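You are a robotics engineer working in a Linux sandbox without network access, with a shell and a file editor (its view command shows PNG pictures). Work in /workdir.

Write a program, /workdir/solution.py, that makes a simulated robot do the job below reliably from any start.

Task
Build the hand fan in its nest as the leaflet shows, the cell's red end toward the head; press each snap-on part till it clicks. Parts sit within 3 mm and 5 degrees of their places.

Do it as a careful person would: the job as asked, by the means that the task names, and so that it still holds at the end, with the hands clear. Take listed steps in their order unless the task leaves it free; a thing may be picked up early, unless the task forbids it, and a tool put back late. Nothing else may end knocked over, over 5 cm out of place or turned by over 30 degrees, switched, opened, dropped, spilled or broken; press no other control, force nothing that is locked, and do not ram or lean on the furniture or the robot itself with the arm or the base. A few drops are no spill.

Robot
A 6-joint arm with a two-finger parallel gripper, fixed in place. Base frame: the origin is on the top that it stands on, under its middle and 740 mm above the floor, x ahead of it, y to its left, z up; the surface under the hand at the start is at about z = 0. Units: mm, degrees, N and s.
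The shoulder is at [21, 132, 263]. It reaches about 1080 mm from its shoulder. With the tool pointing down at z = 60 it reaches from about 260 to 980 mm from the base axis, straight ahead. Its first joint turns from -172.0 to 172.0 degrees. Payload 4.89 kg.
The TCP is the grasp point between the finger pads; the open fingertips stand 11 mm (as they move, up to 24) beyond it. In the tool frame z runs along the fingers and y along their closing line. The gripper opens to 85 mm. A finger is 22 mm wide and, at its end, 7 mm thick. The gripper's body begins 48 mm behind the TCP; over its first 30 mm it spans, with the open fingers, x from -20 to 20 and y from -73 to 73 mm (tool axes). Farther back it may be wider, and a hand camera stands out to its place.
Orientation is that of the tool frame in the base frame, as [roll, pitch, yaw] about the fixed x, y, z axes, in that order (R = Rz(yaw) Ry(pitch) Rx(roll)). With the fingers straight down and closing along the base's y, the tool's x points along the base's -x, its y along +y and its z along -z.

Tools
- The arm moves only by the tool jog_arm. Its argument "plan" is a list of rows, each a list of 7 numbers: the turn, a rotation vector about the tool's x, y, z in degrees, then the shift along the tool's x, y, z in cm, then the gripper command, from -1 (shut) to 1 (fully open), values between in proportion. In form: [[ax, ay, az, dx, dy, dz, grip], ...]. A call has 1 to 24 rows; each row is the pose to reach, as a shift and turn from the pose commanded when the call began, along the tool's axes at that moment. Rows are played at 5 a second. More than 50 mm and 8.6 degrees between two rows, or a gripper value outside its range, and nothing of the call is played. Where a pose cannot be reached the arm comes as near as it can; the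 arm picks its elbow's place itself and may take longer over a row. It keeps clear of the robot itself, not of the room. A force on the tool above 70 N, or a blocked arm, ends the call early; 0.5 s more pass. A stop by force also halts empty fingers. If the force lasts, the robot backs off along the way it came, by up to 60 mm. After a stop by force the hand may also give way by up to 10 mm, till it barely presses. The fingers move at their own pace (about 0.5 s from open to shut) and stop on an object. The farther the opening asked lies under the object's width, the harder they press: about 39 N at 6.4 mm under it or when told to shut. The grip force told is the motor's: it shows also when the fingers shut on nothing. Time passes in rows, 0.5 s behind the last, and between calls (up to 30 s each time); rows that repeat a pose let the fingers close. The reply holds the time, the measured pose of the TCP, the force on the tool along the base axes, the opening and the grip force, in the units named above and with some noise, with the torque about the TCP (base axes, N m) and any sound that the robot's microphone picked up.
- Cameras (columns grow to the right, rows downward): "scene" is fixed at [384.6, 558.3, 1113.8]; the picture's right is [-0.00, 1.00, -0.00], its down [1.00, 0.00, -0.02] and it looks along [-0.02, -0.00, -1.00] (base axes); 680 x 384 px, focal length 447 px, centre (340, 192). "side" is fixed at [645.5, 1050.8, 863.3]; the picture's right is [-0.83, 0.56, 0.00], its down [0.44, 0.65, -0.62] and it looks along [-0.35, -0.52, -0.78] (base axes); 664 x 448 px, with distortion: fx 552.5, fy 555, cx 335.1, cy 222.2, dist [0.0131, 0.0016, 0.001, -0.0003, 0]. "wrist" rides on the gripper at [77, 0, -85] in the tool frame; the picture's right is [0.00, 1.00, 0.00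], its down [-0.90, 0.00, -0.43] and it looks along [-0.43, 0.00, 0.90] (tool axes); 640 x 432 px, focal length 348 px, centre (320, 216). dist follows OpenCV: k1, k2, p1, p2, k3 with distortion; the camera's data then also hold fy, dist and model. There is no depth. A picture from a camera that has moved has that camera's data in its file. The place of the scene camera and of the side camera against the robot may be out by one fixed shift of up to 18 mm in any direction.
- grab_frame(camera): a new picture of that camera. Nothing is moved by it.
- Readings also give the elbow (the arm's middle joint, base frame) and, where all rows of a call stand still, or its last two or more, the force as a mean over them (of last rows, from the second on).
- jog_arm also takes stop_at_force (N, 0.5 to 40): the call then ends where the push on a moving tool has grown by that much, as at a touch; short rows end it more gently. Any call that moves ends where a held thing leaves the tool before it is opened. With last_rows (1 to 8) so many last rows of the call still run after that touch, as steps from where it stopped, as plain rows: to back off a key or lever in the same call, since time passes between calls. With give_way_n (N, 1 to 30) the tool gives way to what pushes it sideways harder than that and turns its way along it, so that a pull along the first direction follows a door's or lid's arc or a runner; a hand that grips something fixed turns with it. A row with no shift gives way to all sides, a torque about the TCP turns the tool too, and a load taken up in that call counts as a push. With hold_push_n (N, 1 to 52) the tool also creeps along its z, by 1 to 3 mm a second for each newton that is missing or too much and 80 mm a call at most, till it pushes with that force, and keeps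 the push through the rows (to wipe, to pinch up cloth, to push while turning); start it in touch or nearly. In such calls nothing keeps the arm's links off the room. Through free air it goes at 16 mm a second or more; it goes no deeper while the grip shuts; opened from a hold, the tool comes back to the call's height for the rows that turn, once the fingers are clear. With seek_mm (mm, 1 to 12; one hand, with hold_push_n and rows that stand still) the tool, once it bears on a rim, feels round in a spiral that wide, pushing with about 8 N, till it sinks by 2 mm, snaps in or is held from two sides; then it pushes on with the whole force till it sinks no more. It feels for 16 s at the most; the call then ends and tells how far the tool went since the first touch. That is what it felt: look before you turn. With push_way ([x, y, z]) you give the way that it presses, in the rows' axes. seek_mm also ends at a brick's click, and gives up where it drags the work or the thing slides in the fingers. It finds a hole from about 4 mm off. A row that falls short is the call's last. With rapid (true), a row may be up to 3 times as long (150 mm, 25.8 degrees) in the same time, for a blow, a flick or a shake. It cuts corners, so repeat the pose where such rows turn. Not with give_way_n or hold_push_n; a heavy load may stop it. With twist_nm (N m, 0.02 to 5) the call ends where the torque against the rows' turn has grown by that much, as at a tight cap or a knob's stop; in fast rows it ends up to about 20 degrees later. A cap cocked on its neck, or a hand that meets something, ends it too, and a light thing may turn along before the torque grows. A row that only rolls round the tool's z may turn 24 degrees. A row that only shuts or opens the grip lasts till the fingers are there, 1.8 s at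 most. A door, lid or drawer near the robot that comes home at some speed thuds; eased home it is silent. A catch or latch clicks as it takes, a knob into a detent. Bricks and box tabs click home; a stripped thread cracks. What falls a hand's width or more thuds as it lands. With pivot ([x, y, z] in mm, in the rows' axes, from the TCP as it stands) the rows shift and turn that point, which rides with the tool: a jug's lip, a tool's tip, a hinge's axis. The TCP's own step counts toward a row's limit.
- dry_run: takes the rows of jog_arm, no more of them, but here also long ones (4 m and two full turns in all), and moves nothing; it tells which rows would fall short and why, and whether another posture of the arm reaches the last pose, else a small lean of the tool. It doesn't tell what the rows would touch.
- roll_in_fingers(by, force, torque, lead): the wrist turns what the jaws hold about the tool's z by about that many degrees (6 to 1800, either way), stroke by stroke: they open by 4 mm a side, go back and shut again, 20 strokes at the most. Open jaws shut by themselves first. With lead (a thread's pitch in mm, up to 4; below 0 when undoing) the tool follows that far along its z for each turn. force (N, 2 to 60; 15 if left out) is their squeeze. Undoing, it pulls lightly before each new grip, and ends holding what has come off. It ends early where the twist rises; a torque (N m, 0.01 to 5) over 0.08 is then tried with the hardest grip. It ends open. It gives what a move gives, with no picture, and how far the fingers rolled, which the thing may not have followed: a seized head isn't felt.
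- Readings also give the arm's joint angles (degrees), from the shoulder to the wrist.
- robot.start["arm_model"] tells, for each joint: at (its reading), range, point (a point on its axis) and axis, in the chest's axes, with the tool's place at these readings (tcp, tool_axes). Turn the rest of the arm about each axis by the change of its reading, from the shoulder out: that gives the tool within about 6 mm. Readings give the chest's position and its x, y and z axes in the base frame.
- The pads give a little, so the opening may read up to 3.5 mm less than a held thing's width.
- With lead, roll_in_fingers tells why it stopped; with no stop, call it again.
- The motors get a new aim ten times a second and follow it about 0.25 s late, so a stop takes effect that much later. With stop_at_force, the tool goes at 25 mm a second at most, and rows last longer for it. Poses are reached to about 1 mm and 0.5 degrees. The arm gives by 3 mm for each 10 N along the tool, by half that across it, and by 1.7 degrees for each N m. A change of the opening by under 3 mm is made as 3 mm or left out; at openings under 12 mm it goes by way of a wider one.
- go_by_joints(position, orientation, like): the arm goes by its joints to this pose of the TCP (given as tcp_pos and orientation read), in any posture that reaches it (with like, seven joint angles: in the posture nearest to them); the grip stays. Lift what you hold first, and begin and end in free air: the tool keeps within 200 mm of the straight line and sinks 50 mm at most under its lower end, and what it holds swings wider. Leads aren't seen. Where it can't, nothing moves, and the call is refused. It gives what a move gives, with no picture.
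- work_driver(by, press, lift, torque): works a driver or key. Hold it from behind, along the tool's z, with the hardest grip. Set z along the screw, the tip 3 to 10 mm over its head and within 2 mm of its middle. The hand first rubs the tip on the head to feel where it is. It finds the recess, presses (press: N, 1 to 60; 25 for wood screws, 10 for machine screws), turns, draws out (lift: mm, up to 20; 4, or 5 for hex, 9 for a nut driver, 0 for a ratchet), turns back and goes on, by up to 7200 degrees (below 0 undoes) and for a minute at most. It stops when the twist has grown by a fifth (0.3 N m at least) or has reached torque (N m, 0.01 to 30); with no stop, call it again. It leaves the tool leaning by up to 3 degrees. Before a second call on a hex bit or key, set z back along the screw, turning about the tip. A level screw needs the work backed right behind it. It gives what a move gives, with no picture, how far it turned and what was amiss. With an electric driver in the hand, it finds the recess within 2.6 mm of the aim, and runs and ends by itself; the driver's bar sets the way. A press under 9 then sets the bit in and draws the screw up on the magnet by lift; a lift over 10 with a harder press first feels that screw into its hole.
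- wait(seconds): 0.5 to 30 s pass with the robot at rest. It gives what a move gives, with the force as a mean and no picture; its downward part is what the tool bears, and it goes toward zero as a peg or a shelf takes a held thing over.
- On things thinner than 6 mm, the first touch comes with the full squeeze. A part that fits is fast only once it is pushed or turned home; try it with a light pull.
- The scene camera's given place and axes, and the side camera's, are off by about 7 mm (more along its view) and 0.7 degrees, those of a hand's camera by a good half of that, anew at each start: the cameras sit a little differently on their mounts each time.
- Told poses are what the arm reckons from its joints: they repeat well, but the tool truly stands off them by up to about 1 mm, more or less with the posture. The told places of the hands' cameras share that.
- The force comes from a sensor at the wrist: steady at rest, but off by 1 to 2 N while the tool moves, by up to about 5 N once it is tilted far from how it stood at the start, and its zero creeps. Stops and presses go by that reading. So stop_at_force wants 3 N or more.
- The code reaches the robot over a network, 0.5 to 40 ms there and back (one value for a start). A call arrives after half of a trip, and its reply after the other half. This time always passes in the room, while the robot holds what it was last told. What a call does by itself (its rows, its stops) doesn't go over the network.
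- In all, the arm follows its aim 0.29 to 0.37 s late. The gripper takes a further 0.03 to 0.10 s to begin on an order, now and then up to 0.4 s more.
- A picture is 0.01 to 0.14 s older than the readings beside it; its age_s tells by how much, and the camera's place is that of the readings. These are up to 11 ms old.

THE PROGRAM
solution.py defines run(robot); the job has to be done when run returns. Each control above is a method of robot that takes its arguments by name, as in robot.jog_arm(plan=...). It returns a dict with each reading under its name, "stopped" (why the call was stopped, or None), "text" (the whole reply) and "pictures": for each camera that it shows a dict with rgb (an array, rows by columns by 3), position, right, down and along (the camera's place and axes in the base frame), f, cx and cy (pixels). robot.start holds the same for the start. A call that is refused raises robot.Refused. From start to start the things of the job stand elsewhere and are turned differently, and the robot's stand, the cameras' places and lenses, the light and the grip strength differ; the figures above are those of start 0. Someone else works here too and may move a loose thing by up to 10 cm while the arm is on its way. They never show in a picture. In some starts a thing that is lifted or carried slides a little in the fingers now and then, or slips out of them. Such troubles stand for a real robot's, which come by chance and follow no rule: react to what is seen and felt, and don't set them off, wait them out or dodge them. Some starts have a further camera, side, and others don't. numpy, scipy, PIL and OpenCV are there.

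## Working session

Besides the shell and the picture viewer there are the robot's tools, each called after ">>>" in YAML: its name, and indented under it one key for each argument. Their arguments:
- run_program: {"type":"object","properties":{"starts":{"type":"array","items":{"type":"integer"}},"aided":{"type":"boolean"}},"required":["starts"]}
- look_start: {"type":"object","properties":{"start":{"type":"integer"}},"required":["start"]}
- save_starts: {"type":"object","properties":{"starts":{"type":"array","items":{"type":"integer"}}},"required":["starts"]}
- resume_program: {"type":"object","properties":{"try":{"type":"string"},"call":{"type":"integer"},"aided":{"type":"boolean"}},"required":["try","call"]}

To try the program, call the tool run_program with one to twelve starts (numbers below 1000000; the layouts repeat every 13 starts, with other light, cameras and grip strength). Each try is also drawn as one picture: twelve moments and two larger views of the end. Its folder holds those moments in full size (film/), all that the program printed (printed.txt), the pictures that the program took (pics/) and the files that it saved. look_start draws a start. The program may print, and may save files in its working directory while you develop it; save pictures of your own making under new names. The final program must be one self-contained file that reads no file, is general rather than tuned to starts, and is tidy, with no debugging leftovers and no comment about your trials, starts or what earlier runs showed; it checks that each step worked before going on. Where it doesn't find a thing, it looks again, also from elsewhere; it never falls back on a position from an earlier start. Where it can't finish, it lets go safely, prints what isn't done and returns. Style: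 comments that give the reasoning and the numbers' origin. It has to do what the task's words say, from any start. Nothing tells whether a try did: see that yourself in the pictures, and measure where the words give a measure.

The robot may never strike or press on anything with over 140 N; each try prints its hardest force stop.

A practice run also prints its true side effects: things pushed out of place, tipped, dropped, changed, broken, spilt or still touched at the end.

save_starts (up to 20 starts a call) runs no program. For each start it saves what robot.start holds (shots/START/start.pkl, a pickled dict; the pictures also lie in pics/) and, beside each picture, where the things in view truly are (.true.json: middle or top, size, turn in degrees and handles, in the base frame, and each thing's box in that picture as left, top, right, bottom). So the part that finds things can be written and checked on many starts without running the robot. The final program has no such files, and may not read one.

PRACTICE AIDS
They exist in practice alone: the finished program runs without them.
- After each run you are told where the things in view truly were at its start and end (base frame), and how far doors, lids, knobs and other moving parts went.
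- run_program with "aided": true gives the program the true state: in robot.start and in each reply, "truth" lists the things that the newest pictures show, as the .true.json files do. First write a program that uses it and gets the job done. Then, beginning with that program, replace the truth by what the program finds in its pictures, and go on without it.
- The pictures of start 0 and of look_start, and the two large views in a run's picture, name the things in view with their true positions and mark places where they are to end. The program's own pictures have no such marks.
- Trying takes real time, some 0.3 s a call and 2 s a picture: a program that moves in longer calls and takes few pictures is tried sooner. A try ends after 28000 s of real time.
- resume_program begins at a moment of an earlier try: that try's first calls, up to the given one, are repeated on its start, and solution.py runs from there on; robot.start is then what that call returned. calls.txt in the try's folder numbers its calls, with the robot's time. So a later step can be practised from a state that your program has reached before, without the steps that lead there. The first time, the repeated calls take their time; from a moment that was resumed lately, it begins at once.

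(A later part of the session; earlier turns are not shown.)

```bash
cd /workdir && cat src/c_models.py
```

```text
# ---------------------------------------------------------------- the things
# Sizes were measured in calibrated pictures. Unless noted, a thing's origin is the middle of its
# underside, z is up, and x points toward the fan's head once the thing is fitted.

def extruded(x0, x1, profile):
    """A bar along x whose cross-section is the (y, z) profile and its mirror image."""
    return np.array([(x, sign * y, z) for x in (x0, x1) for sign in (1, -1) for y, z in profile])


def chamfered(radius, z0, z1, chamfer, x=0):
    return np.vstack([cylinder(radius, z0, z1 - chamfer, x), circle(radius - chamfer, z1, x)])


# Nest: origin on the bench under the ring's centre.
NEST_TOP = 12.2
NEST = Shape(3, [box(-185, 59.8, -64.7, 64.7, 0, NEST_TOP), cylinder(50, NEST_TOP, 22.2),
                 box(-67, -53, -18.3, 18.3, NEST_TOP, 23)], bulk=[box(-135, -122, -28, 28, 0, 33)])
# Leaflet: origin at the middle of its front foot; it leans back, toward +x, by 35 degrees.
LEAFLET = Shape(6, marks=[np.array([(0, -210, 1), (0, 210, 1), (185, 210, 265), (185, -210, 265)])],
                bulk=[box(0.7 * (z - 12), 193, -210, 210, 0, z) for z in range(12, 277, 12)])
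REST = Shape(3, [box(-101, 101, -52, 52, 0, 6), box(-76, -64, -22, 22, 6, 16.5)])
# Shell: origin under the head's centre. Its rim and the top of its handle are what shows well.
SHELL = Shape(2, [np.vstack([circle(46.1, 42.6), circle(46, 37.4)])],
              [circle(40.9, 43.4), rectangle(-135.3, -47, -18.1, 18.1, 26.1)[[1, 0, 3, 2]],
               rectangle(-133.2, -47, -16.3, 16.3, 26.1)[[1, 0, 3, 2]]], [cylinder(44, 14, 41.9)],
              [box(-140, -40, -18.1, 18.1, 11, 26)])
MOTOR = Shape(1, [np.vstack([circle(11.6, 0), circle(11.95, 15.8)]), cylinder(1, 17, 24)], [circle(3.15, 16.7)])
BLADE = np.array([(-2.3, 10.9, 8.9), (-8, 18.5, 9), (-11.6, 23.7, 9), (-12.4, 27.8, 9), (-11.3, 32.3, 9),
                  (-6.9, 33.4, 7.7), (0, 34.3, 5.4), (7.6, 33, 3.3), (12.2, 27.7, 2.6), (13.6, 20.7, 2.6),
                  (11.4, 14.8, 2.6), (7, 8.4, 2.2)])
ROTOR = Shape(1.5, marks=[apply(turn(Z, 72 * k), BLADE) for k in range(5)] + [circle(10, 17.5)],
              screens=[chamfered(10.9, 0, 17.5, 0.9)], bulk=[cylinder(34.5, 2, 9.5)])
# Board: upright, its chamfered edge down and its components toward -x.
BOARD = Shape(1, [extruded(-0.8, 0.8, [(12, 0), (13, 1), (13, 19.8)])])
# Cell: origin at its centre, the red end toward +x.
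CELL = Shape(1.5, [apply(turn(Y, 90), chamfered(9.1, 19, 32.5, 0.5)),
                   apply(turn(Y, -90), chamfered(9.1, -19, 32.5, 0.5))])
COVER = Shape(1.5, [extruded(-44.4, 44.4, [(18.1, 3.4), (18.1, 9), (16, 12.8), (11.3, 14.8)]),
                    chamfered(3, 14.8, 20.5, 0.6, 20.1)], [circle(0.9, 14.8, 2.1, y) for y in (-5, 0, 5)])
KNOB = Shape(1, [cylinder(8.1, 0, 9.3)])
# Tail loop: origin under the slotted face.
TAIL = Shape(1.2, [extruded(-10.1, 0, [(17, 0), (17, 19.9), (11.7, 24.3)]), box(-23.5, -18.4, -16.6, 16.6, 0, 8)]
             + [box(-18.4, -10.1, 13.6 * s, 16.6 * s, 0, 8) for s in (1, -1)])
GUARD = Shape(2, [cylinder(40.2, 0.9, 3.9)], [circle(36.9, 3.9), circle(15.3, 3.7), circle(11, 12.9)],
              [chamfered(12, 3.7, 12.9, 1)])
CAP = Shape(1.2, [cylinder(16.1, 0, 10.3)])
# Cell holder: its slot for the board runs along x through two pairs of posts.
HOLDER = Shape(1.5, [box(-50, 50, -40, 40, 0, 6.2)]
               + [box(x, x + 5.3, 1.1 * s, 4 * s, 6.2, 14.3) for x in (-42, -15.2) for s in (1, -1)],
               screens=[box(13, 32, -33, 33, 6.2, 24)])



# ---------------------------------------------------------------- how the things lie about
LYING = shift(z=5.4) @ turn(Y, 4.5) @ turn(Z, 180) @ turn(Y, -90) @ shift(z=-10)
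Look = collections.namedtuple('Look', 'shape colour height period lying')
LOOKS = dict(
    shell=Look(SHELL, 'grey', 35, 360, shift(z=5) @ turn(Y, -3)),
    rest=Look(REST, 'blue', 6, 360, shift()),
    holder=Look(HOLDER, 'blue', 6, 360, shift()),
    rotor=Look(ROTOR, 'blue', 7, 72, shift()),
    knob=Look(KNOB, 'blue', 6, 0, shift()),
    guard=Look(GUARD, 'grey', 4, 0, shift()),
    cover=Look(COVER, 'grey', 10, 360, shift()),
    cap=Look(CAP, 'grey', 6, 0, shift()),
    motor=Look(MOTOR, 'grey', 10, 0, shift()),
    tail=Look(TAIL, 'grey', 12, 360, shift()),
    board=Look(BOARD, 'green', 6, 360, LYING))
```

```bash
cd /workdir && cat src/d_vision.py
```

```text
# ---------------------------------------------------------------- pictures

# Maps of the bench cover all that the arm reaches, in cells of 2 mm; columns run along x and rows along y.
MESH, EXTENT, MAP = 2, 1100, (1101, 1101)


def cells(points):
    return np.clip((np.asarray(points)[..., :2] + EXTENT) / MESH, 0, MAP[0] - 1).round().astype(np.int32)


def disc(radius):
    size = 2 * round(radius / MESH) + 1
    return cv2.getStructuringElement(cv2.MORPH_ELLIPSE, (size, size))


# The hand camera in the tool frame, from the robot's data sheet.
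CAMERA = pose((77, 0, -85), np.array([[0, 1, 0], [-0.90277, 0, -0.43013], [-0.43013, 0, 0.90277]]).T)


def reach_of_tips(gap):
    """How far the fingertips stand beyond the TCP: they swing on 57 mm links (11 mm open, 24.6 at most)."""
    return 11.2 + 0.96 * (np.sqrt(57.15 ** 2 - (gap / 2 - 4.9) ** 2) - 43.05)


def finger_boxes(gap):
    """Pad, finger and links of each side, as boxes in the tool frame."""
    tip, y = reach_of_tips(gap), gap / 2
    side = [box(-11, 11, y, y + 7.5, tip - 38, tip),
            np.vstack([rectangle(-8, 8, y + 7, y + 9, tip - 10), box(-8, 8, y + 7, y + 21, tip - 55, tip - 22)]),
            np.vstack([rectangle(-19, 19, y - 1, y + 27, tip - 40), rectangle(-20, 20, 5, 73, -55)])]
    return [corners * (1, sign, 1) for corners in side for sign in (1, -1)]


class View:
    """A picture with its camera; mount is the correction to the camera's told pose."""

    def __init__(self, picture, mount=np.eye(4), gap=None):
        self.rgb = picture['rgb'].astype(np.float32)
        self.size = np.array(self.rgb.shape[1::-1])
        axes = Rotation.from_matrix(np.array([picture[k] for k in ('right', 'down', 'along')]).T)
        self.told = pose(picture['position'], axes.as_matrix())
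        self.camera = self.told @ mount
        self.hand = self.told @ inv(CAMERA)
        self.focal = np.array([picture['f'], picture.get('fy', picture['f'])])
        self.centre = np.array([picture['cx'], picture['cy']]) - 0.5
        self.fingers = [] if gap is None else [apply(self.hand, corners) for corners in finger_boxes(gap)]
        self.screens = [faces(corners) for corners in self.fingers]
        smooth = cv2.GaussianBlur(self.rgb, (0, 0), 0.7)
        self.slopes = [cv2.Sobel(smooth, -1, dx, 1 - dx, scale=1 / 8) for dx in (1, 0)]
        # Most of a picture is plain, so the median slope tells the grain; an edge has to stand well over it.
        self.faint = 0.8 + 2 * np.median(norm(self.slopes[0], axis=2))

    def project(self, points, camera=None):
        local = apply(inv(self.camera if camera is None else camera), points)
        return self.centre + self.focal * local[..., :2] / np.maximum(local[..., 2:], 1)

    def inside(self, pixels, margin=3):
        return ((pixels > margin) & (pixels < self.size - 1 - margin)).all(-1)

    def plan(self, image, z):
        """An image of this view's size redrawn on the map, as if all that it shows lay at the height z."""
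        K = np.array([[self.focal[0], 0, self.centre[0]], [0, self.focal[1], self.centre[1]], [0, 0, 1]])
        places = np.array([[MESH, 0, -EXTENT], [0, MESH, -EXTENT], [0, 0, z], [0, 0, 1]])
        return cv2.warpPerspective(image.astype(np.float32), K @ inv(self.camera)[:3] @ places, MAP,
                                   flags=cv2.INTER_LINEAR | cv2.WARP_INVERSE_MAP)

    def silhouette(self, bodies):
        """Which pixels the convex bodies (corners in the base frame) take up."""
        mask = np.zeros(self.size[::-1], np.uint8)
        for body in bodies:
            ahead = body[apply(inv(self.camera), body)[:, 2] > 10]
            if len(ahead) > 2:
                cv2.fillConvexPoly(mask, cv2.convexHull(self.project(ahead).round().astype(np.int32)), 1)
        return cv2.dilate(mask, np.ones((5, 5))) > 0

    def colours(self):
        """For each pixel, from 0 to 1, how much it looks like each material; brightness does not count."""
        r, g, b = np.log(cv2.GaussianBlur(self.rgb, (0, 0), 0.8) + 5).transpose(2, 0, 1)

        def over(value, limit):
            return np.clip(0.5 + (value - limit) / 0.1, 0, 1)

        # As (r - g, b - g) the bench reads about (-0.6, -0.17), white and grey (0, 0), the blue things (-0.4, 0.3
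        # or more) and the board (-0.6, -0.4). Glare draws each toward white, and colour casts reach 0.1.
        colours = dict(grey=over(r - g, -0.17) * over(g - r, -0.35) * over(g - b, -0.12), red=over(r - g, 0.45),
                       blue=over(b - g, 0.08), green=over(g - b + 0.25 * (r - g), 0.13) * over(g - r, 0.17))
        return dict(colours, bench=1 - sum(colours.values()))

    def clarity(self):
        """How well each pixel shows the bench: best straight under the camera, not at all behind the fingers."""
        pixels = np.dstack(np.meshgrid(*map(np.arange, self.size)))
        rays = np.dstack([(pixels - self.centre) / self.focal, np.ones(self.size[::-1])])
        steepness = np.maximum(-rays @ self.camera[2, :3] / norm(rays, axis=2), 0)
        return steepness ** 8 * (steepness > 0.5) * ~self.silhouette(self.fingers)

    def outline(self, shape, T):
        """The shape's edge points that should show, with their pixels and the edges' normals there."""
        points, tangents = shape.edges(apply(inv(T), at(self.camera)))
        pixels = self.project(apply(T, points))
        along = self.project(apply(T, points + 0.1 * tangents)) - pixels
        normals = along[:, ::-1] * (-1, 1) / (norm(along, axis=1, keepdims=True) + 1e-9)
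        keep = self.inside(pixels) & ~hidden(apply(T, points), at(self.camera), self.screens)
        return points[keep], pixels[keep], normals[keep]

    def nearest_edges(self, pixels, normals, reach):
        """For each pixel, the offset along its normal to the best edge within reach (nan if none)."""
        steps = np.arange(-reach - 0.5, reach + 0.6, 0.5)
        where = (pixels[:, None] + steps[:, None] * normals[:, None]).astype(np.float32)
        gx, gy = (cv2.remap(g, where, None, cv2.INTER_CUBIC) for g in self.slopes)
        nx, ny = normals.T[:, :, None, None]
        across, along = norm(gx * nx + gy * ny, axis=2), norm(gx * ny - gy * nx, axis=2)
        before, here, after = across[:, :-2], across[:, 1:-1], across[:, 2:]
        peak = (here >= before) & (here > after) & (here > self.faint) & (here > 1.5 * along[:, 1:-1])
        merit = peak * here / (here + 3 * self.faint) * (1 - 0.6 * (steps[1:-1] / reach) ** 2)
        best = np.arange(len(pixels)), merit.argmax(1)
        vertex = 0.25 * (before - after)[best] / np.minimum((before - 2 * here + after)[best], -1e-6)
        return np.where(peak[best], steps[1:-1][best[1]] + vertex, np.nan)


def search(view, shape, guesses, radius, step):
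    """Slides each guess over a level grid; gives the poses whose edges best follow the picture's, best first."""
    gx, gy = view.slopes
    xx, xy, yy = (gx * gx).sum(2), (gx * gy).sum(2), (gy * gy).sum(2)
    # An edge's direction as the double angle: a match scores 1, texture averages 0, and contrast hardly counts.
    field = np.dstack([xx - yy, 2 * xy]) / (xx + yy + 4 * view.faint ** 2)[..., None]
    ticks = np.arange(-(radius // step), radius // step + 1) * step
    grid = np.array([p for p in itertools.product(ticks, ticks, [0]) if norm(p) <= radius])
    results = []
    for T in guesses:
        points, pixels, normals = view.outline(shape, T)
        if len(points) < 10:
            continue
        some = np.linspace(0, len(points) - 1, min(len(points), 160)).astype(int)
        where = view.project(apply(T, points[some]) + grid[:, None]).astype(np.float32)
        nx, ny = normals[some].T
        scores = (cv2.remap(field, where, None, cv2.INTER_LINEAR) * np.c_[nx * nx - ny * ny, 2 * nx * ny]).sum(2)
        scores = scores.mean(1)
        results.append((scores.max(), pose(grid[scores.argmax()]) @ T))
    return [T for _, T in sorted(results, key=lambda r: -r[0])]


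def refine(views, shape, T, freedom, reaches=(3, 2, 1.5), frame=None, mount_freedom=(0,) * 6, seen=None):
    """Fits the shape's pose to the edges in the views.

    freedom holds how far the pose may plausibly be off along and about each axis of the frame (0: not at all;
    the frame is the shape's own if none is given), mount_freedom the same for the hand camera, which is then corrected in the views.
    seen may give for each view the pose at which the shape appears in it, if that is far from T.
    Gives the pose and the support: the share of the shape's edges that the pictures show within a pixel.
    """
    spread = np.r_[freedom, mount_freedom].astype(float)
    free = np.flatnonzero(spread)
    cameras = [view.camera for view in views]
    frame = T if frame is None else frame
    x, support = np.zeros(12), 0

    def moved(x):
        return frame @ nudge(x[:6]) @ inv(frame) @ T

    for reach in reaches:
        matches, expected = [], 0
        for view, camera, start in zip(views, cameras, seen or [moved(x)] * len(views)):
            points, pixels, normals = view.outline(shape, start)
            expected += len(points)
            if len(points):
                offsets = view.nearest_edges(pixels, normals, reach)
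                ok = ~np.isnan(offsets)
                matches.append((view, camera, points[ok], (pixels * normals).sum(1)[ok] + offsets[ok], normals[ok]))
        if sum(len(match[2]) for match in matches) < 12:
            return T, 0

        def misses(x):
            placed, mount = moved(x), nudge(x[6:])
            return np.concatenate([(view.project(apply(placed, points), camera @ mount) * normals).sum(1) - found
                                   for view, camera, points, found, normals in matches])

        for _ in range(4):
            r = misses(x)
            J = np.stack([(misses(x + 0.01 * np.eye(12)[i]) - r) / 0.01 for i in free], axis=1)
            # Cauchy weights drop false edges. Neighbouring samples err alike, so 40 count as independent per view.
            scale = max(0.4, reach / 4, np.median(np.abs(r)))
            w = min(1, 40 * len(views) / len(r)) / (0.4 ** 2 * (1 + (r / scale) ** 2))
            x[free] -= np.linalg.solve(J.T @ (w[:, None] * J) + np.diag(spread[free] ** -2),
                                       J.T @ (w * r) + x[free] / spread[free] ** 2)
        for view, camera in zip(views, cameras):
            view.camera = camera @ nudge(x[6:])
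        support, seen = (np.abs(misses(x)) < 1).sum() / expected, None
    return moved(x), support
```

```bash
cd /workdir && cat src/e_arm.py src/f_room.py
```

```text
# ---------------------------------------------------------------- the arm

class Trouble(Exception):
    """A step did not work out; a fresh attempt may."""


class Dropped(Trouble):
    """The held part has left the fingers."""


STIFFNESS = 10 / 3  # N for each mm that the arm gives along the tool


def between(A, B, step=45, twist=8):
    """Poses along the straight line from A to B, no farther apart than a row may be."""
    six = six_of(inv(A) @ B)
    count = int(max(1, np.ceil(norm(six[:3]) / step), np.ceil(norm(six[3:]) / twist)))
    return [A @ nudge(six * k / count) for k in range(1, count + 1)]


class Linkage:
    """The arm's geometry in its usual posture; the link lengths are those of the arm model."""

    def __init__(self, start):
        model = start['arm_model']
        self.origin = np.add(model['point'][0], start['chest position'])
        self.limits = np.delete(model['range'], 2, axis=0)  # the third of the seven joints is a dummy
        self.limits[2] = 20, 156  # a straighter elbow moves the hand poorly; a sharper one meets the robot's body

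    def solve(self, T):
        """Joint angles and the centres of the two elbow and three wrist housings; None if out of reach."""
        x, _, z, place = T[:3].T
        wrist = place - 242.1 * z - self.origin
        if norm(wrist[:2]) < 160:
            return None
        j1 = bearing(wrist) - np.degrees(np.arcsin(134 / norm(wrist[:2])))
        out, side = heading(j1), heading(j1 + 90)
        if abs(z @ side) > 0.9:
            return None
        back = unit(np.cross(side, z))
        u, v = (wrist + 100 * back) @ out, (wrist + 100 * back)[2]
        cosine = (u * u + v * v - 425 ** 2 - 392 ** 2) / (2 * 425 * 392)
        if abs(cosine) > 1:
            return None
        j3 = np.arccos(cosine)
        j2 = np.arctan2(u, v) - np.arctan2(392 * np.sin(j3), 425 + 392 * cosine)
        j4 = j2 + j3 + np.arctan2(-back[2], -back @ out)
        j6 = np.arctan2(np.cross(back, x) @ z, back @ x)
        joints = np.r_[j1, np.degrees([j2, j3, j4, np.arccos(z @ side), j6])]
        elbow = 425 * (np.sin(j2) * out + np.cos(j2) * Z)
        return joints, self.origin + [elbow + 138 * side, elbow, wrist + 100 * back - 134 * side, wrist + 100 * back, wrist]

    def margin(self, T):
        """How many degrees the joints stay from their limits at T (negative if it cannot be reached)."""
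        solution = self.solve(T)
        if solution is None:
            return -99
        room = np.minimum(solution[0] - self.limits[:, 0], self.limits[:, 1] - solution[0])
        return room.min()

    def axes(self, joints):
        j1, j2, j3, j4, j5, j6 = joints
        return (turn(Z, j1) @ turn(Y, j2 + j3 - j4) @ turn(X, 90 - j5) @ turn(Z, 180 - j6) @ DOWN)[:3, :3]

    def at_ease(self, T):
        """T moved toward or away from the base to where the hand can turn and rise freely."""
        wrist = (at(T) - 242.1 * T[:3, 2] - self.origin) * (1, 1, 0)
        return pose(unit(wrist) * np.clip(norm(wrist), 420, 750) - wrist) @ T

    def swing(self, A, B):
        """Poses from A to B round the base, with the wrist turning the way that its limits allow."""
        joints = [self.solve(T)[0] for T in (A, B)]
        wrists = [at(T) - 242.1 * T[:3, 2] - self.origin for T in (A, B)]
        polar = [np.array([norm(w[:2]), bearing(w), at(T)[2]]) for w, T in zip(wrists, (A, B))]

        def point(t):
            radius, angle, height = polar[0] + (polar[1] - polar[0]) * t
            axes = self.axes(joints[0] + (joints[1] - joints[0]) * t)
            place = self.origin + radius * heading(angle) + 242.1 * axes[:, 2]
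            return pose((place[0], place[1], height), axes)

        fine = [point(t) for t in np.linspace(0, 1, 9)]
        count = int(np.ceil(8 * max((np.array(apart(P, Q)) / (45, 8)).max() for P, Q in zip(fine, fine[1:]))))
        return [point(k / count) for k in range(1, count)] + [B]


class Arm:
    """Moves the tool to poses in the base frame. Rows count from the commanded pose, so that is tracked."""

    def __init__(self, robot):
        self.robot, self.reading = robot, robot.start
        self.linkage = Linkage(robot.start)
        self.goal, self.opening = self.pose, self.gap
        self.clicked = False

    @property
    def pose(self):
        axes = Rotation.from_euler('xyz', self.reading['orientation'], degrees=True)
        return pose(self.reading['tcp_pos'], axes.as_matrix())

    @property
    def gap(self):
        return self.reading['finger_gap']

    @property
    def push(self):
        """How hard the tool presses down."""
        return self.reading['wrist_force'][2]

    def rows(self, poses):
        rows, last = [], np.zeros(3)
        for T in poses:
            step, twist = np.split(six_of(inv(self.goal) @ T), 2)
            # Past half a revolution, a rotation vector has to grow on and not flip.
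            last = twist - 360 * unit(twist) if norm(twist - last) > 200 else twist
            rows.append(np.r_[last, step / 10, min(1, self.opening / 42.5 - 1)].tolist())
        return rows

    def accepts(self, poses):
        """Whether the robot, which alone knows its own body and stand, can pass through the poses."""
        some = np.unique(np.linspace(len(poses) - 1, 0, 24).round().astype(int))
        return 'fall short' not in self.robot.dry_run(plan=self.rows([poses[k] for k in some]))['text']

    def call(self, poses, **options):
        """Plays one call's rows; True if the touch that was asked for ended them."""
        self.reading = self.robot.jog_arm(plan=self.rows(poses), **options)
        self.clicked |= 'snap' in str(self.reading.get('heard'))
        stopped = self.reading['stopped']
        if 'seek_mm' in options:
            self.goal = self.pose
        elif not stopped:
            self.goal = poses[-1]
        elif 'as was asked' in stopped:
            way = unit(at(poses[-1]) - at(self.goal))
            self.goal = pose(way * (way @ (at(self.pose) - at(self.goal)))) @ self.goal
            return True
        else:
            self.goal = self.pose
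            raise Trouble(stopped)
        return False

    def follow(self, poses):
        """Goes through the poses, in free air."""
        while poses:
            # Beyond half a revolution the rows' rotation vectors would lie farther apart than their poses.
            batch = list(itertools.takewhile(lambda T: apart(self.goal, T)[1] < 170, poses[:24]))
            poses = poses[len(batch):]
            self.call(batch)
            distance, angle = apart(self.goal, self.pose)
            if distance > 6 or angle > 4:
                self.goal = self.pose
                raise Trouble('the arm fell short of a pose')
            if distance > 1 or angle > 0.5:
                # Poses are reached to 1 mm and 0.5 degrees; more than that is drift in the tracking.
                self.goal = self.goal @ nudge(0.7 * six_of(inv(self.goal) @ self.pose))
                poses = between(self.goal, poses[0]) + poses[1:] if poses else []

    def move(self, T, step=45):
        self.follow(between(self.goal, T, step))

    def feel(self, T, step=1.5):
        """Goes toward T until the push on the tool has grown by 4 N; True if it has."""
        poses = between(self.goal, T, step)
        return any(self.call(poses[k:k + 24], stop_at_force=4) for k in range(0, len(poses), 24))

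    def grip(self, opening):
        self.opening = max(0, opening)
        self.call([self.goal])

# ---------------------------------------------------------------- keeping clear

def skin(corners, spacing):
    """Points all over the surface of the corners' convex hull."""
    points = []
    for triangle in corners[ConvexHull(corners).simplices]:
        n = int(np.ceil(norm(triangle - np.roll(triangle, 1, axis=0), axis=1).max() / spacing))
        points += [np.array([i, j, n - i - j]) @ triangle / n for i in range(n + 1) for j in range(n + 1 - i)]
    points = np.array(points)
    return points[np.unique((points / (0.6 * spacing)).round(), axis=0, return_index=True)[1]]


# Behind the fingers, in the tool frame: the gripper's body, the wrist sensor, and the camera on its bracket.
BODY = np.vstack([skin(corners, 14) for corners in
                  (box(-20, 20, -73, 73, -78, -48), cylinder(48, -200, -78), box(30, 98, -21, 21, -130, -65))])
# The arm's housings reach some 65 mm from their centres; their upper halves can meet nothing that the lower miss.
HOUSING = np.array([65 * (np.cos(dip) * heading(a) - np.sin(dip) * Z)
                    for a in range(0, 360, 30) for dip in (0, 0.5, 1, 1.5)])


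def hand_points(gap, load=None, held=None):
    """Points on the hand and on the shape that it holds at the pose held, in the tool frame."""
    pieces = [BODY] + [np.vstack([corners, skin(corners, 8)]) for corners in finger_boxes(gap)]
    if load:
        pieces += [apply(held, skin(body, 10)) for body in load.bodies]
    return np.vstack(pieces)


class Room:
    """What is known to stand on the bench."""

    def __init__(self, linkage):
        self.linkage = linkage
        self.things = {}  # name: (shape, pose)
        self.bare = np.zeros(MAP, np.uint8)  # where bare bench has been seen

    def __getitem__(self, name):
        return self.things[name][1]

    def relief(self, margin, without=()):
        """A map of heights, with all things widened by the margin."""
        heights = np.zeros(MAP, np.float32)
        # The robot's plate is 35 mm high. Around the base, it is whatever large patch is not bare bench.
        (x0, y0), (x1, y1) = cells([(-180, -280), (170, 280)])
        heights[y0:y1, x0:x1] = 37 * cv2.morphologyEx(1 - self.bare[y0:y1, x0:x1], cv2.MORPH_OPEN,
                                                      np.ones((61, 61)), borderValue=0)
        bodies = [apply(T, body) for name, (shape, T) in self.things.items() if name not in without
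                  for body in shape.bodies]
        for body in sorted(bodies, key=lambda body: body[:, 2].max()):
            cv2.fillConvexPoly(heights, cv2.convexHull(cells(body)), body[:, 2].max() + 1)
        return cv2.dilate(heights, disc(margin))

    def robot_points(self, T, hand):
        joints = self.linkage.solve(T)[1]
        centres = np.vstack([joints, np.linspace(joints[1], joints[2], 6)[1:-1]])
        return np.vstack([apply(T, hand), (centres[:, None] + HOUSING).reshape(-1, 3)])

    def lift(self, T, hand, relief):
        """How far the tool would have to rise from T for the hand and the arm to clear the relief."""
        points = self.robot_points(T, hand)
        column, row = cells(points).T
        return (relief[row, column] - points[:, 2]).max()

    def overhang(self, T, hand):
        """How far the robot stands out toward the walls, which are just past the bench's back and right edges."""
        if self.linkage.margin(T) < 0:
            return np.inf
        if 'nest' not in self.things:
            return 0
        # The nest is bolted square to the bench, 350 mm from the one edge and 640 mm from the other.
        x, y, _ = apply(inv(self['nest']), self.robot_points(T, hand)).T
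        return max(0, x.max() - 330, -640 - y.min())

    def fits(self, T, hand, relief, rise=0):
        """Whether the tool can stand at T, and rise from there."""
        return (self.overhang(T, hand) == 0 and self.lift(T, hand, relief) <= 0
                and self.overhang(shift(z=rise) @ T, hand) == 0)

    def route(self, stops, hand):
        """Rows through the stops: straight up, round the base low over whatever is in the way, and straight down."""
        way = stops[:1] + [T for P, Q in zip(stops, stops[1:]) for T in self.linkage.swing(P, Q)]
        if not all(map(self.linkage.solve, way)):
            return None
        # Passing 12 mm over at least 20 mm also clears any small part that is no longer where it was seen.
        relief = np.maximum(self.relief(18), 20) + 12
        level = np.array([T[2, 3] for T in way])
        needed = level + [max(0, self.lift(T, hand, relief)) for T in way]
        # The arm cuts corners, so it climbs a row early, comes down a row late and pauses at both ends.
        blocked = np.pad(np.where(needed > level, needed, 0), 1)
        needed = np.max([needed, blocked[:-2], blocked[2:]], axis=0)
        way = [shift(z=z) @ T for z, T in zip(needed - level, way)]
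        overhangs = [self.overhang(T, hand) for T in way]
        if max(overhangs) == np.inf or max(overhangs) > overhangs[0] + 10:
            return None
        way = [stops[0], way[0], *way, way[-1], stops[-1]]
        return [T for P, Q in zip(way, way[1:]) for T in between(P, Q, 48, 8.3)]
```

```bash
cd /workdir && cat src/g_find.py src/h_job.py dev/wrap.py dev/data.py dev/t20.py dev/dv.py
```

```text
# ---------------------------------------------------------------- finding things

def nest_candidates(view):
    """Rough poses of the nest, best first: where a pale plate with a dark ring and two dark bars matches the map."""
    shown = view.plan(np.ones(view.size[::-1]), 15)[::2, ::2] > 0.99
    pale = np.sqrt(view.plan(view.rgb.min(2), 15))[::2, ::2]
    pale[~shown] = np.median(pale[shown])
    ticks = np.arange(-160, 161, 2 * MESH)
    grid = np.dstack([*np.meshgrid(ticks, ticks), np.zeros((len(ticks),) * 2)])
    yaws, scores = range(0, 360, 5), []
    for yaw in yaws:
        x, y, _ = np.moveaxis(apply(shift(-62.5) @ turn(Z, -yaw), grid), 2, 0)
        r = np.hypot(x, y)
        dark = ((r > 35) & (r < 50)) | ((abs(x + 60) < 7) & (abs(y) < 18)) | ((abs(x + 128) < 7) & (abs(y) < 28))
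        plate = (abs(x + 62.5) < 122.5) & (abs(y) < 65) & ~dark
        # The ring gets three times the weight, so that it counts about as much as the outline.
        weight = (abs(x + 62.5) < 140) * (abs(y) < 83) * (1 + 2 * (r < 60))
        weight = weight / weight.sum()
        pattern = plate - (weight * plate).sum()
        variance = cv2.filter2D(pale ** 2, -1, weight) - cv2.filter2D(pale, -1, weight) ** 2
        scores.append(cv2.filter2D(pale, -1, weight * pattern)
                      / np.sqrt((np.maximum(variance, 0) + 1) * (weight * pattern ** 2).sum()))
    best, which = np.max(scores, axis=0), np.argmax(scores, axis=0)
    # Other things correlate by 0.5 at the most.
    peaks = np.argwhere((best == cv2.dilate(best, np.ones((31, 31)))) & shown & (best > 0.52))
    return [flat(2 * MESH * peak[::-1] - EXTENT, yaws[which[tuple(peak)]]) @ shift(62.5)
            for peak in sorted(peaks, key=lambda peak: -best[tuple(peak)])]


def mosaic(views, colour, z, known):
    """A map of how much each place at the height z shows the colour, leaving out the known bodies."""
    total = sum(view.plan(view.clarity * view.colours[colour] * ~view.silhouette(known), z) for view in views)
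    return total / (sum(view.plan(view.clarity, z) for view in views) + 1e-4)


def candidates(patches, look):
    """Level poses at which the thing's footprint has the colour and the band around it has not, best first."""
    size = int(norm(look.shape.corners, axis=1).max() / MESH) + 8
    x, y, width, height = cv2.boundingRect(cv2.dilate((patches > 0.5).astype(np.uint8), np.ones((21, 21))))
    if not width:
        return []
    patches = patches[y:y + height, x:x + width]
    yaws, scores = range(0, look.period or 1, 12), []
    for yaw in yaws:
        footprint = np.zeros((2 * size + 1,) * 2, np.float32)
        for body in look.shape.bodies:
            corners = apply(turn(Z, yaw) @ look.lying, body)[:, :2] / MESH + size
            cv2.fillConvexPoly(footprint, cv2.convexHull(corners.round().astype(np.int32)), 1)
        band = cv2.dilate(footprint, disc(10)) - cv2.dilate(footprint, disc(2))
        scores.append(cv2.filter2D(patches, -1, footprint / footprint.sum() - band / band.sum(),
                                   borderType=cv2.BORDER_CONSTANT))
    best, which = np.max(scores, axis=0), np.argmax(scores, axis=0)
    peaks = np.argwhere((best == cv2.dilate(best, np.ones((17, 17)))) & (best > 0.25))
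    return [(best[tuple(peak)], flat(MESH * (peak[::-1] + (x, y)) - EXTENT, yaws[which[tuple(peak)]]))
            for peak in sorted(peaks, key=lambda peak: -best[tuple(peak)])]


def verify(views, look, F, radius=10):
    """Fits a thing that lies about at the level pose F, perhaps end for end, in the two views that show it best."""
    def quality(view):
        corners = view.project(apply(F @ look.lying, look.shape.corners))
        columns, rows = corners[view.inside(corners)].astype(int).T
        return (view.clarity[rows, columns] ** 0.3).sum() / norm(at(view.camera) - at(F))

    views = sorted(views, key=quality, reverse=True)[:2]
    views = [view for view in views if quality(view) >= 0.4 * quality(views[0])]
    freedom = (4, 4, 5, 2, 3, 4) if look.shape is SHELL else (4, 4, 0.2, 0, 0, 4 * bool(look.period))
    fits = []
    for end in (0, 180) if look.period == 360 else (0,):
        yaws = range(end - 12, end + 13, 3) if look.period else (0,)
        for T in search(views[0], look.shape, [F @ turn(Z, yaw) @ look.lying for yaw in yaws], radius, 0.8)[:1]:
            fits.append(refine(views, look.shape, T, freedom, (4, 3, 2, 1.5), T @ inv(look.lying)))
    return max(fits, key=lambda fit: fit[1], default=(F, 0))

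# ---------------------------------------------------------------- the job

def gaze(place, yaw, height):
    """The upright tool pose that puts the camera this high over a place, in the finger-free part of its picture."""
    return flat(place, yaw) @ shift(0.27 * height - CAMERA[0, 3], 0, height + CAMERA[2, 3]) @ DOWN


class Job:
    def __init__(self, robot):
        self.robot, self.arm = robot, Arm(robot)
        self.room = Room(self.arm.linkage)
        self.mount = np.eye(4)

    def look(self):
        return View(self.robot.grab_frame(camera='wrist')['pictures']['wrist'], self.mount, self.arm.gap)

    def hand(self):
        return hand_points(max(self.arm.gap, self.arm.opening))

    def go(self, *targets):
        """Goes to the first of the poses that the robot can get to, and gives its number."""
        hand, here, linkage = self.hand(), self.arm.goal, self.arm.linkage
        for number, T in enumerate(targets):
            for stops in ([here, T], [here, linkage.at_ease(here), linkage.at_ease(T), T]):
                rows = all(map(linkage.solve, stops)) and self.room.route(stops, hand)
                if rows and self.arm.accepts(rows):
                    self.arm.follow(rows)
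                    return number
        raise Trouble('no way leads there')

    def view_from(self, place, yaws, height):
        hand, relief = self.hand(), self.room.relief(20)
        self.go(*[T for T in (gaze(place, yaw, height) for yaw in yaws) if self.room.fits(T, hand, relief)])
        return self.look()

    def find_nest(self):
        # With the camera 420 mm up, the fingers pass over all things, of which the leaflet is the highest.
        self.arm.move(flat(at(self.arm.goal), bearing(self.arm.goal[:3, 0]), 335) @ DOWN)
        pictures, origin = self.robot.start['pictures'], self.arm.linkage.origin
        for aside in (-30, 30, 0, None):
            for N in (N for name in ('scene', 'wrist') for N in nest_candidates(View(pictures[name]))[:2]):
                self.room.things['nest'] = NEST, N
                view = self.view_from(at(N), bearing(N[:3, 0]) + np.array([180, 160, 200, 135, 225]), 420)
                N = search(view, NEST, [N @ turn(Z, d) for d in range(-6, 7, 2)], 50, 1.5)[0]
                N, support = refine([view], NEST, N, (5, 5, 4, 0, 0, 3))
                if support > 0.4:
                    self.room.things['nest'] = NEST, flat(at(N), bearing(N[:3, 0]))
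                    return view
                del self.room.things['nest']
            if aside is not None:
                # The arm may be hiding the nest. The scene camera hangs over the bench, so there is room near it.
                angle = bearing(pictures['scene']['position'] - origin) + aside
                self.go(gaze(origin + 500 * heading(angle), angle + 180, 420))
                pictures = {name: self.robot.grab_frame(camera=name)['pictures'][name] for name in ('scene', 'wrist')}
        raise Trouble('the nest is not to be seen')

    def find_leaflet(self, view):
        guesses = [self.room['nest'] @ shift(110, y) @ turn(Z, yaw) for y in range(-210, 211, 70)
                   for yaw in range(-12, 13)]
        L, support = refine([view], LEAFLET, search(view, LEAFLET, guesses, 70, 2)[0], (5, 5, 0, 0, 0, 3))
        self.room.things['leaflet'] = LEAFLET, L

    def calibrate(self, first):
        """Finds how the hand camera truly sits: only then do views of the nest from all sides agree."""
        N, views = self.room['nest'], [first]
        for side in (180, 90, 0, -90):
            with contextlib.suppress(Trouble):
                yaws = [bearing(N[:3, 0]) + side + d for d in (0, 20, -20)]
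                views.append(self.view_from(apply(N, (-40, 0, 0)), yaws, 190))
        guesses = [shift(z=z) @ N for z in range(-18, 19, 3)]
        seen = [refine([view], NEST, search(view, NEST, guesses, 24, 1)[0], (5, 5, 5, 0.5, 0.5, 3), (5, 3, 2))[0]
                for view in views]
        # The camera's told place is off by some 4 mm and 0.5 degrees.
        N, support = refine(views, NEST, N, (5, 5, 0, 0, 0, 3), (2, 3, 2, 1.5), None, (4, 4, 7, 0.5, 0.5, 0.5), seen)
        if support < 0.6:
            raise Trouble('the views of the nest do not agree')
        self.room.things['nest'] = NEST, N
        self.mount = inv(first.told) @ first.camera
        return views

    def overviews(self, height):
        """Pictures that between them show all of the bench in front of the leaflet, as far as the arm reaches."""
        N, linkage = self.room['nest'], self.arm.linkage
        places = apply(N, list(itertools.product(range(-430, 140, 40), range(-500, 501, 40), [0])))
        radii = norm((places - linkage.origin)[:, :2], axis=1)
        places = places[(radii > 130) & (radii < 1050)]
        hand, relief = self.hand(), self.room.relief(20)
        stations = [gaze(place, yaw, height) for place in places[::3] for yaw in range(0, 360, 45)]
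        stations = [T for T in stations if norm((at(T) - linkage.origin)[:2]) > 370 and linkage.margin(T) > 5
                    and self.room.fits(T, hand, relief)]
        # The fingers leave the picture free down to a little under its middle; a border keeps whole parts inside.
        lens = View(self.robot.start['pictures']['wrist'])
        pixels = np.array([lens.project(places, T @ CAMERA) for T in stations])
        shows = lens.inside(pixels, 35) & (pixels[..., 1] < lens.centre[1] + 0.13 * lens.focal[1])
        views, unseen = [], np.ones(len(places), bool)
        while (shows & unseen).sum(1).max() > 4:
            travel = [norm(at(T) - at(self.arm.goal)) + 2 * apart(T, self.arm.goal)[1] for T in stations]
            best = np.argsort(np.divide(travel, 60) - (shows & unseen).sum(1) - 99 * (shows & unseen).any(1))[:12]
            unseen &= ~shows[best[self.go(*(stations[k] for k in best))]]
            views.append(self.look())
        return views

    def survey(self):
        view = self.find_nest()
        self.find_leaflet(view)
        self.views = self.calibrate(view) + self.overviews(360)


def run(robot):
    job = Job(robot)
    job.survey()

# ================= dev wrapper
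import pickle,time as _time,traceback
np.set_printoptions(suppress=True,precision=2,linewidth=200)
import builtins
_LOG=open('log.txt','w')
def log(*a): builtins.print(*a,file=_LOG,flush=True)
def print(*a): builtins.print(*a); log('>>>',*a)
_D=dict(n=0,job=None,views=[])
def _desc(T): return '%s yaw %.1f tilt %s'%(at(T),bearing(T[:3,0]),six_of(inv(flat(at(T),bearing(T[:3,0])))@T)[3:5])
def _flush(v):
    im=cv2.resize(v.rgb.astype(np.uint8),None,fx=2,fy=2,interpolation=cv2.INTER_CUBIC)
    for s,P in list(v.items.values())[-14:]:
        _,u,n=v.outline(s,P)
        if len(u):
            for p,d in zip(u,v.nearest_edges(u,n,1.5)):
                cv2.circle(im,tuple(np.round(((p+.5)*2-.5)*8).astype(int)),8,(255,0,255) if abs(d)<1 else (255,200,0),-1,cv2.LINE_AA,3)
    cv2.imwrite(v.name+'.jpg',im[:,:,::-1],[1,88])
def _look(self):
    import sys
    r=self.robot.grab_frame(camera='wrist'); r['finger_gap']=self.arm.gap; r['mount']=self.mount; r['tcp']=self.arm.pose
    v=View(r['pictures']['wrist'],self.mount,self.arm.gap); _D['n']+=1
    f=sys._getframe(1)
    while f.f_code.co_name in('view_from','<listcomp>'): f=f.f_back
    v.name='%03d_%s'%(_D['n'],f.f_code.co_name); v.items={}; r['things']={k:T for k,(s,T) in self.room.things.items()}
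    pickle.dump(r,open(v.name+'.pkl','wb')); return v
Job.look=_look
_refine=refine
def _name(shape):
    return next((k for k,v in globals().items() if v is shape and k.isupper()),'shape')
def refine(views,shape,T,*a,**k):
    import sys
    R,s=_refine(views,shape,T,*a,**k); who=sys._getframe(1).f_code.co_name
    if who not in ('spot','<listcomp>','<genexpr>','verify'):
        log('   fit',who,_name(shape),[getattr(v,'name','')[:3] for v in views],_desc(R),'moved',six_of(inv(T)@R),'sup %.2f'%s)
        for v in views:
            if hasattr(v,'items'): v.items[_name(shape)]=(shape,R); _flush(v)
    return R,s
_acc=Arm.accepts
def _accepts(self,poses):
    some = np.unique(np.linspace(len(poses) - 1, 0, 24).round().astype(int))
    t=self.robot.dry_run(plan=self.rows([poses[k] for k in some]))['text']
    if 'fall short' in t: log('   dry',at(poses[-1]),t[:200])
    return 'fall short' not in t
Arm.accepts=_accepts
_init=Job.__init__
def _i(self,robot): _init(self,robot); _D['job']=self
Job.__init__=_i
_run=run
def run(robot):
    t=_time.process_time()
    try: _run(robot)
    except Exception: log(traceback.format_exc()); print('CRASH',traceback.format_exc()[-200:])
    j=_D['job']; print('mount',six_of(j.mount),'time',j.arm.reading['time'],'cpu %.0f'%(_time.process_time()-t),'pictures',_D['n'])
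    pickle.dump(dict(mount=j.mount,things={k:T for k,(s,T) in j.room.things.items()}),open('final.pkl','wb'))
from dv import *
def load(d):
    fin=pickle.load(open(d+'/final.pkl','rb')); vs=[]; tr={}
    for f in sorted(glob.glob(d+'/0*.pkl')):
        v=V(f,fin['mount']); vs.append(v); t=v.r.get('truth') or []
        for x in (t['things'] if isinstance(t,dict) else t): tr.setdefault(x['name'].split()[-1],x)
    return vs,fin['things'],tr
from data import *
import time,sys
TN=dict(tail='loop')
def truthT(n,t):
    c,y=t['centre'],t['yaw']
    if n=='shell': return flat(c,y+90)@shift(47.5)
    if n=='tail': return flat(c,y+90)@shift(11.7)
    if n=='board': return flat(c,y+270)
    if n=='holder': return flat(c,y)
    return flat(c,y+90)
for d in sys.argv[1:]:
    vs,th,tr=load(d); t0=time.time()
    known={'nest':(NEST,th['nest']),'leaflet':(LEAFLET,th['leaflet'])}; out=[]
    for n,look in LOOKS.items():
        bodies=[apply(T,b) for k,(s,T) in known.items() if k not in('rest','holder') or look.colour=='blue' for b in s.bodies]
        m=mosaic(vs,look.colour,look.height,bodies)
        R=[]
        for sc,F in candidates(m,look):
            p=apply(inv(th['nest']),at(F))
            if not(-480<p[0]<200 and abs(p[1])<620): continue
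            T,s=verify(vs,look,F); R.append((sc,s,T))
            if len(R)==4: break
        R.sort(key=lambda r:-r[0]*r[1])
        if not R: out.append(f'{n}: NONE'); continue
        known[n]=(look.shape,R[0][2]); t=tr.get(TN.get(n,n))
        if t:
            e=inv(truthT(n,t))@R[0][2]@inv(look.lying); ya=bearing(e[:3,0]); err=norm(e[:2,3]); flag=' !!!' if err>3 or (look.period==360 and abs(ya)>4) else ''
            out.append(f"{n} {R[0][0]:.2f}/{R[0][1]:.2f}"+(f" [{R[1][0]:.2f}/{R[1][1]:.2f}]" if len(R)>1 else '')+(f" e{err:.0f} y{ya:.0f}{flag}" if flag else ''))
        else: out.append(f'{n} notruth')
    print(d[-7:],'%.0fs'%(time.time()-t0),'; '.join(out),flush=True)
import sys,glob,pickle,os
import numpy as np
np.set_printoptions(suppress=True,precision=2,linewidth=200)
_src=''.join(open(f).read() for f in sorted(glob.glob('/workdir/src/[a-z]_*.py')))
exec(_src)
M12=nudge(np.array([-0.07,-1.48,0.16,0,0.085,-0.37]))
def V(f,mount=np.eye(4)):
    r=pickle.load(open(f,'rb')); v=View(r['pictures']['wrist'],mount,r.get('finger_gap',85)); v.name=f.split('/')[-1][:-4]; v.r=r; return v
def VS(pat,mount=np.eye(4)): return [V(f,mount) for f in sorted(glob.glob(pat))]
def draw(v,items,half=None,scale=2,gamma=1.0,label=''):
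    O=[v.outline(s,T) for s,T in items]
    if half:
        u=np.vstack([o[1] for o in O]); c=np.round((u.max(0)+u.min(0))/2) if len(u) else np.array([320.,216]); o0=c-half
        im=cv2.getRectSubPix(v.rgb,(2*half,2*half),tuple(map(float,c-.5)))
    else: o0=np.zeros(2); im=v.rgb
    im=cv2.resize((255*(im/255)**gamma).astype(np.uint8),None,fx=scale,fy=scale,interpolation=cv2.INTER_CUBIC)
    for P,u,n in O:
        if not len(u): continue
        off=v.nearest_edges(u,n,1.5)
        for a,d in zip(u,off):
            cv2.circle(im,tuple(np.round(((a-o0+.5)*scale-.5)*8).astype(int)),8,(255,0,255) if abs(d)<1 else (255,200,0),-1,cv2.LINE_AA,3)
    cv2.putText(im,getattr(v,'name','')+' '+label,(5,15),0,0.5,(255,255,0)); return im
def sheet(ims,out,cols):
    h=max(i.shape[0] for i in ims); w=max(i.shape[1] for i in ims)
    ims=[np.pad(i,((0,h-i.shape[0]),(0,w-i.shape[1]),(0,0))) for i in ims]
    while len(ims)%cols: ims.append(np.zeros_like(ims[0]))
    cv2.imwrite(out,np.vstack([np.hstack(ims[i:i+cols]) for i in range(0,len(ims),cols)])[:,:,::-1])
def overlay(views,shape,T,out='/workdir/dev/m1.png',half=None,scale=2,cols=4,gamma=1.0):
    sheet([draw(v,[(shape,T)],half,scale,gamma) for v in views],out,cols)
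def cost(views,shape,T):
    c=[]
    for v in views:
        P,u,n=v.outline(shape,T)
        if len(P): d=np.nan_to_num(v.nearest_edges(u,n,2.5),nan=3); c.append(np.log(1+(d/0.5)**2))
    return np.concatenate(c).mean()
def tune(views,make,par,T,freedom,keys=None,steps=(0.8,0.4,0.2,0.1),mf=(0,)*6):
    par=dict(par)
    for st in steps:
        for it in range(2):
            T,sup=refine(views,make(**par),T,freedom,(3,2),None,mf); best=cost(views,make(**par),T)
            for k in keys or par:
                for sg in (1,-1):
                    while True:
                        p={**par,k:round(par[k]+sg*st,3)}
                        try: c=cost(views,make(**p),T)
                        except Exception: break
                        if c<best-1e-4: best,par=c,p
                        else: break
    T,sup=refine(views,make(**par),T,freedom,(2,1.5),None,mf)
    print(par,'pose',six_of(T),'support %.2f cost %.3f'%(sup,best)); return par,T
def desc(T): return '%s yaw %.1f tilt %s'%(at(T),bearing(T[:3,0]),six_of(inv(flat(at(T),bearing(T[:3,0])))@T)[3:5])
def calib(vs,shape,T,fr=(5,5,0,0,0,5),rad=12,yaws=(0,)):
    seen=[]
    for v in vs:
        S=search(v,shape,[T@turn(Z,a) for a in yaws],rad,.5)[0]; S,s=refine([v],shape,S,fr); seen.append(S)
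    T,s=refine(vs,shape,T,fr,(2,3,2,1.5),None,(4,4,3,.5,.5,.5),seen)
    m=inv(vs[0].told)@vs[0].camera; print('calib',desc(T),'support %.2f'%s,'mount',six_of(m)); return T,m
```

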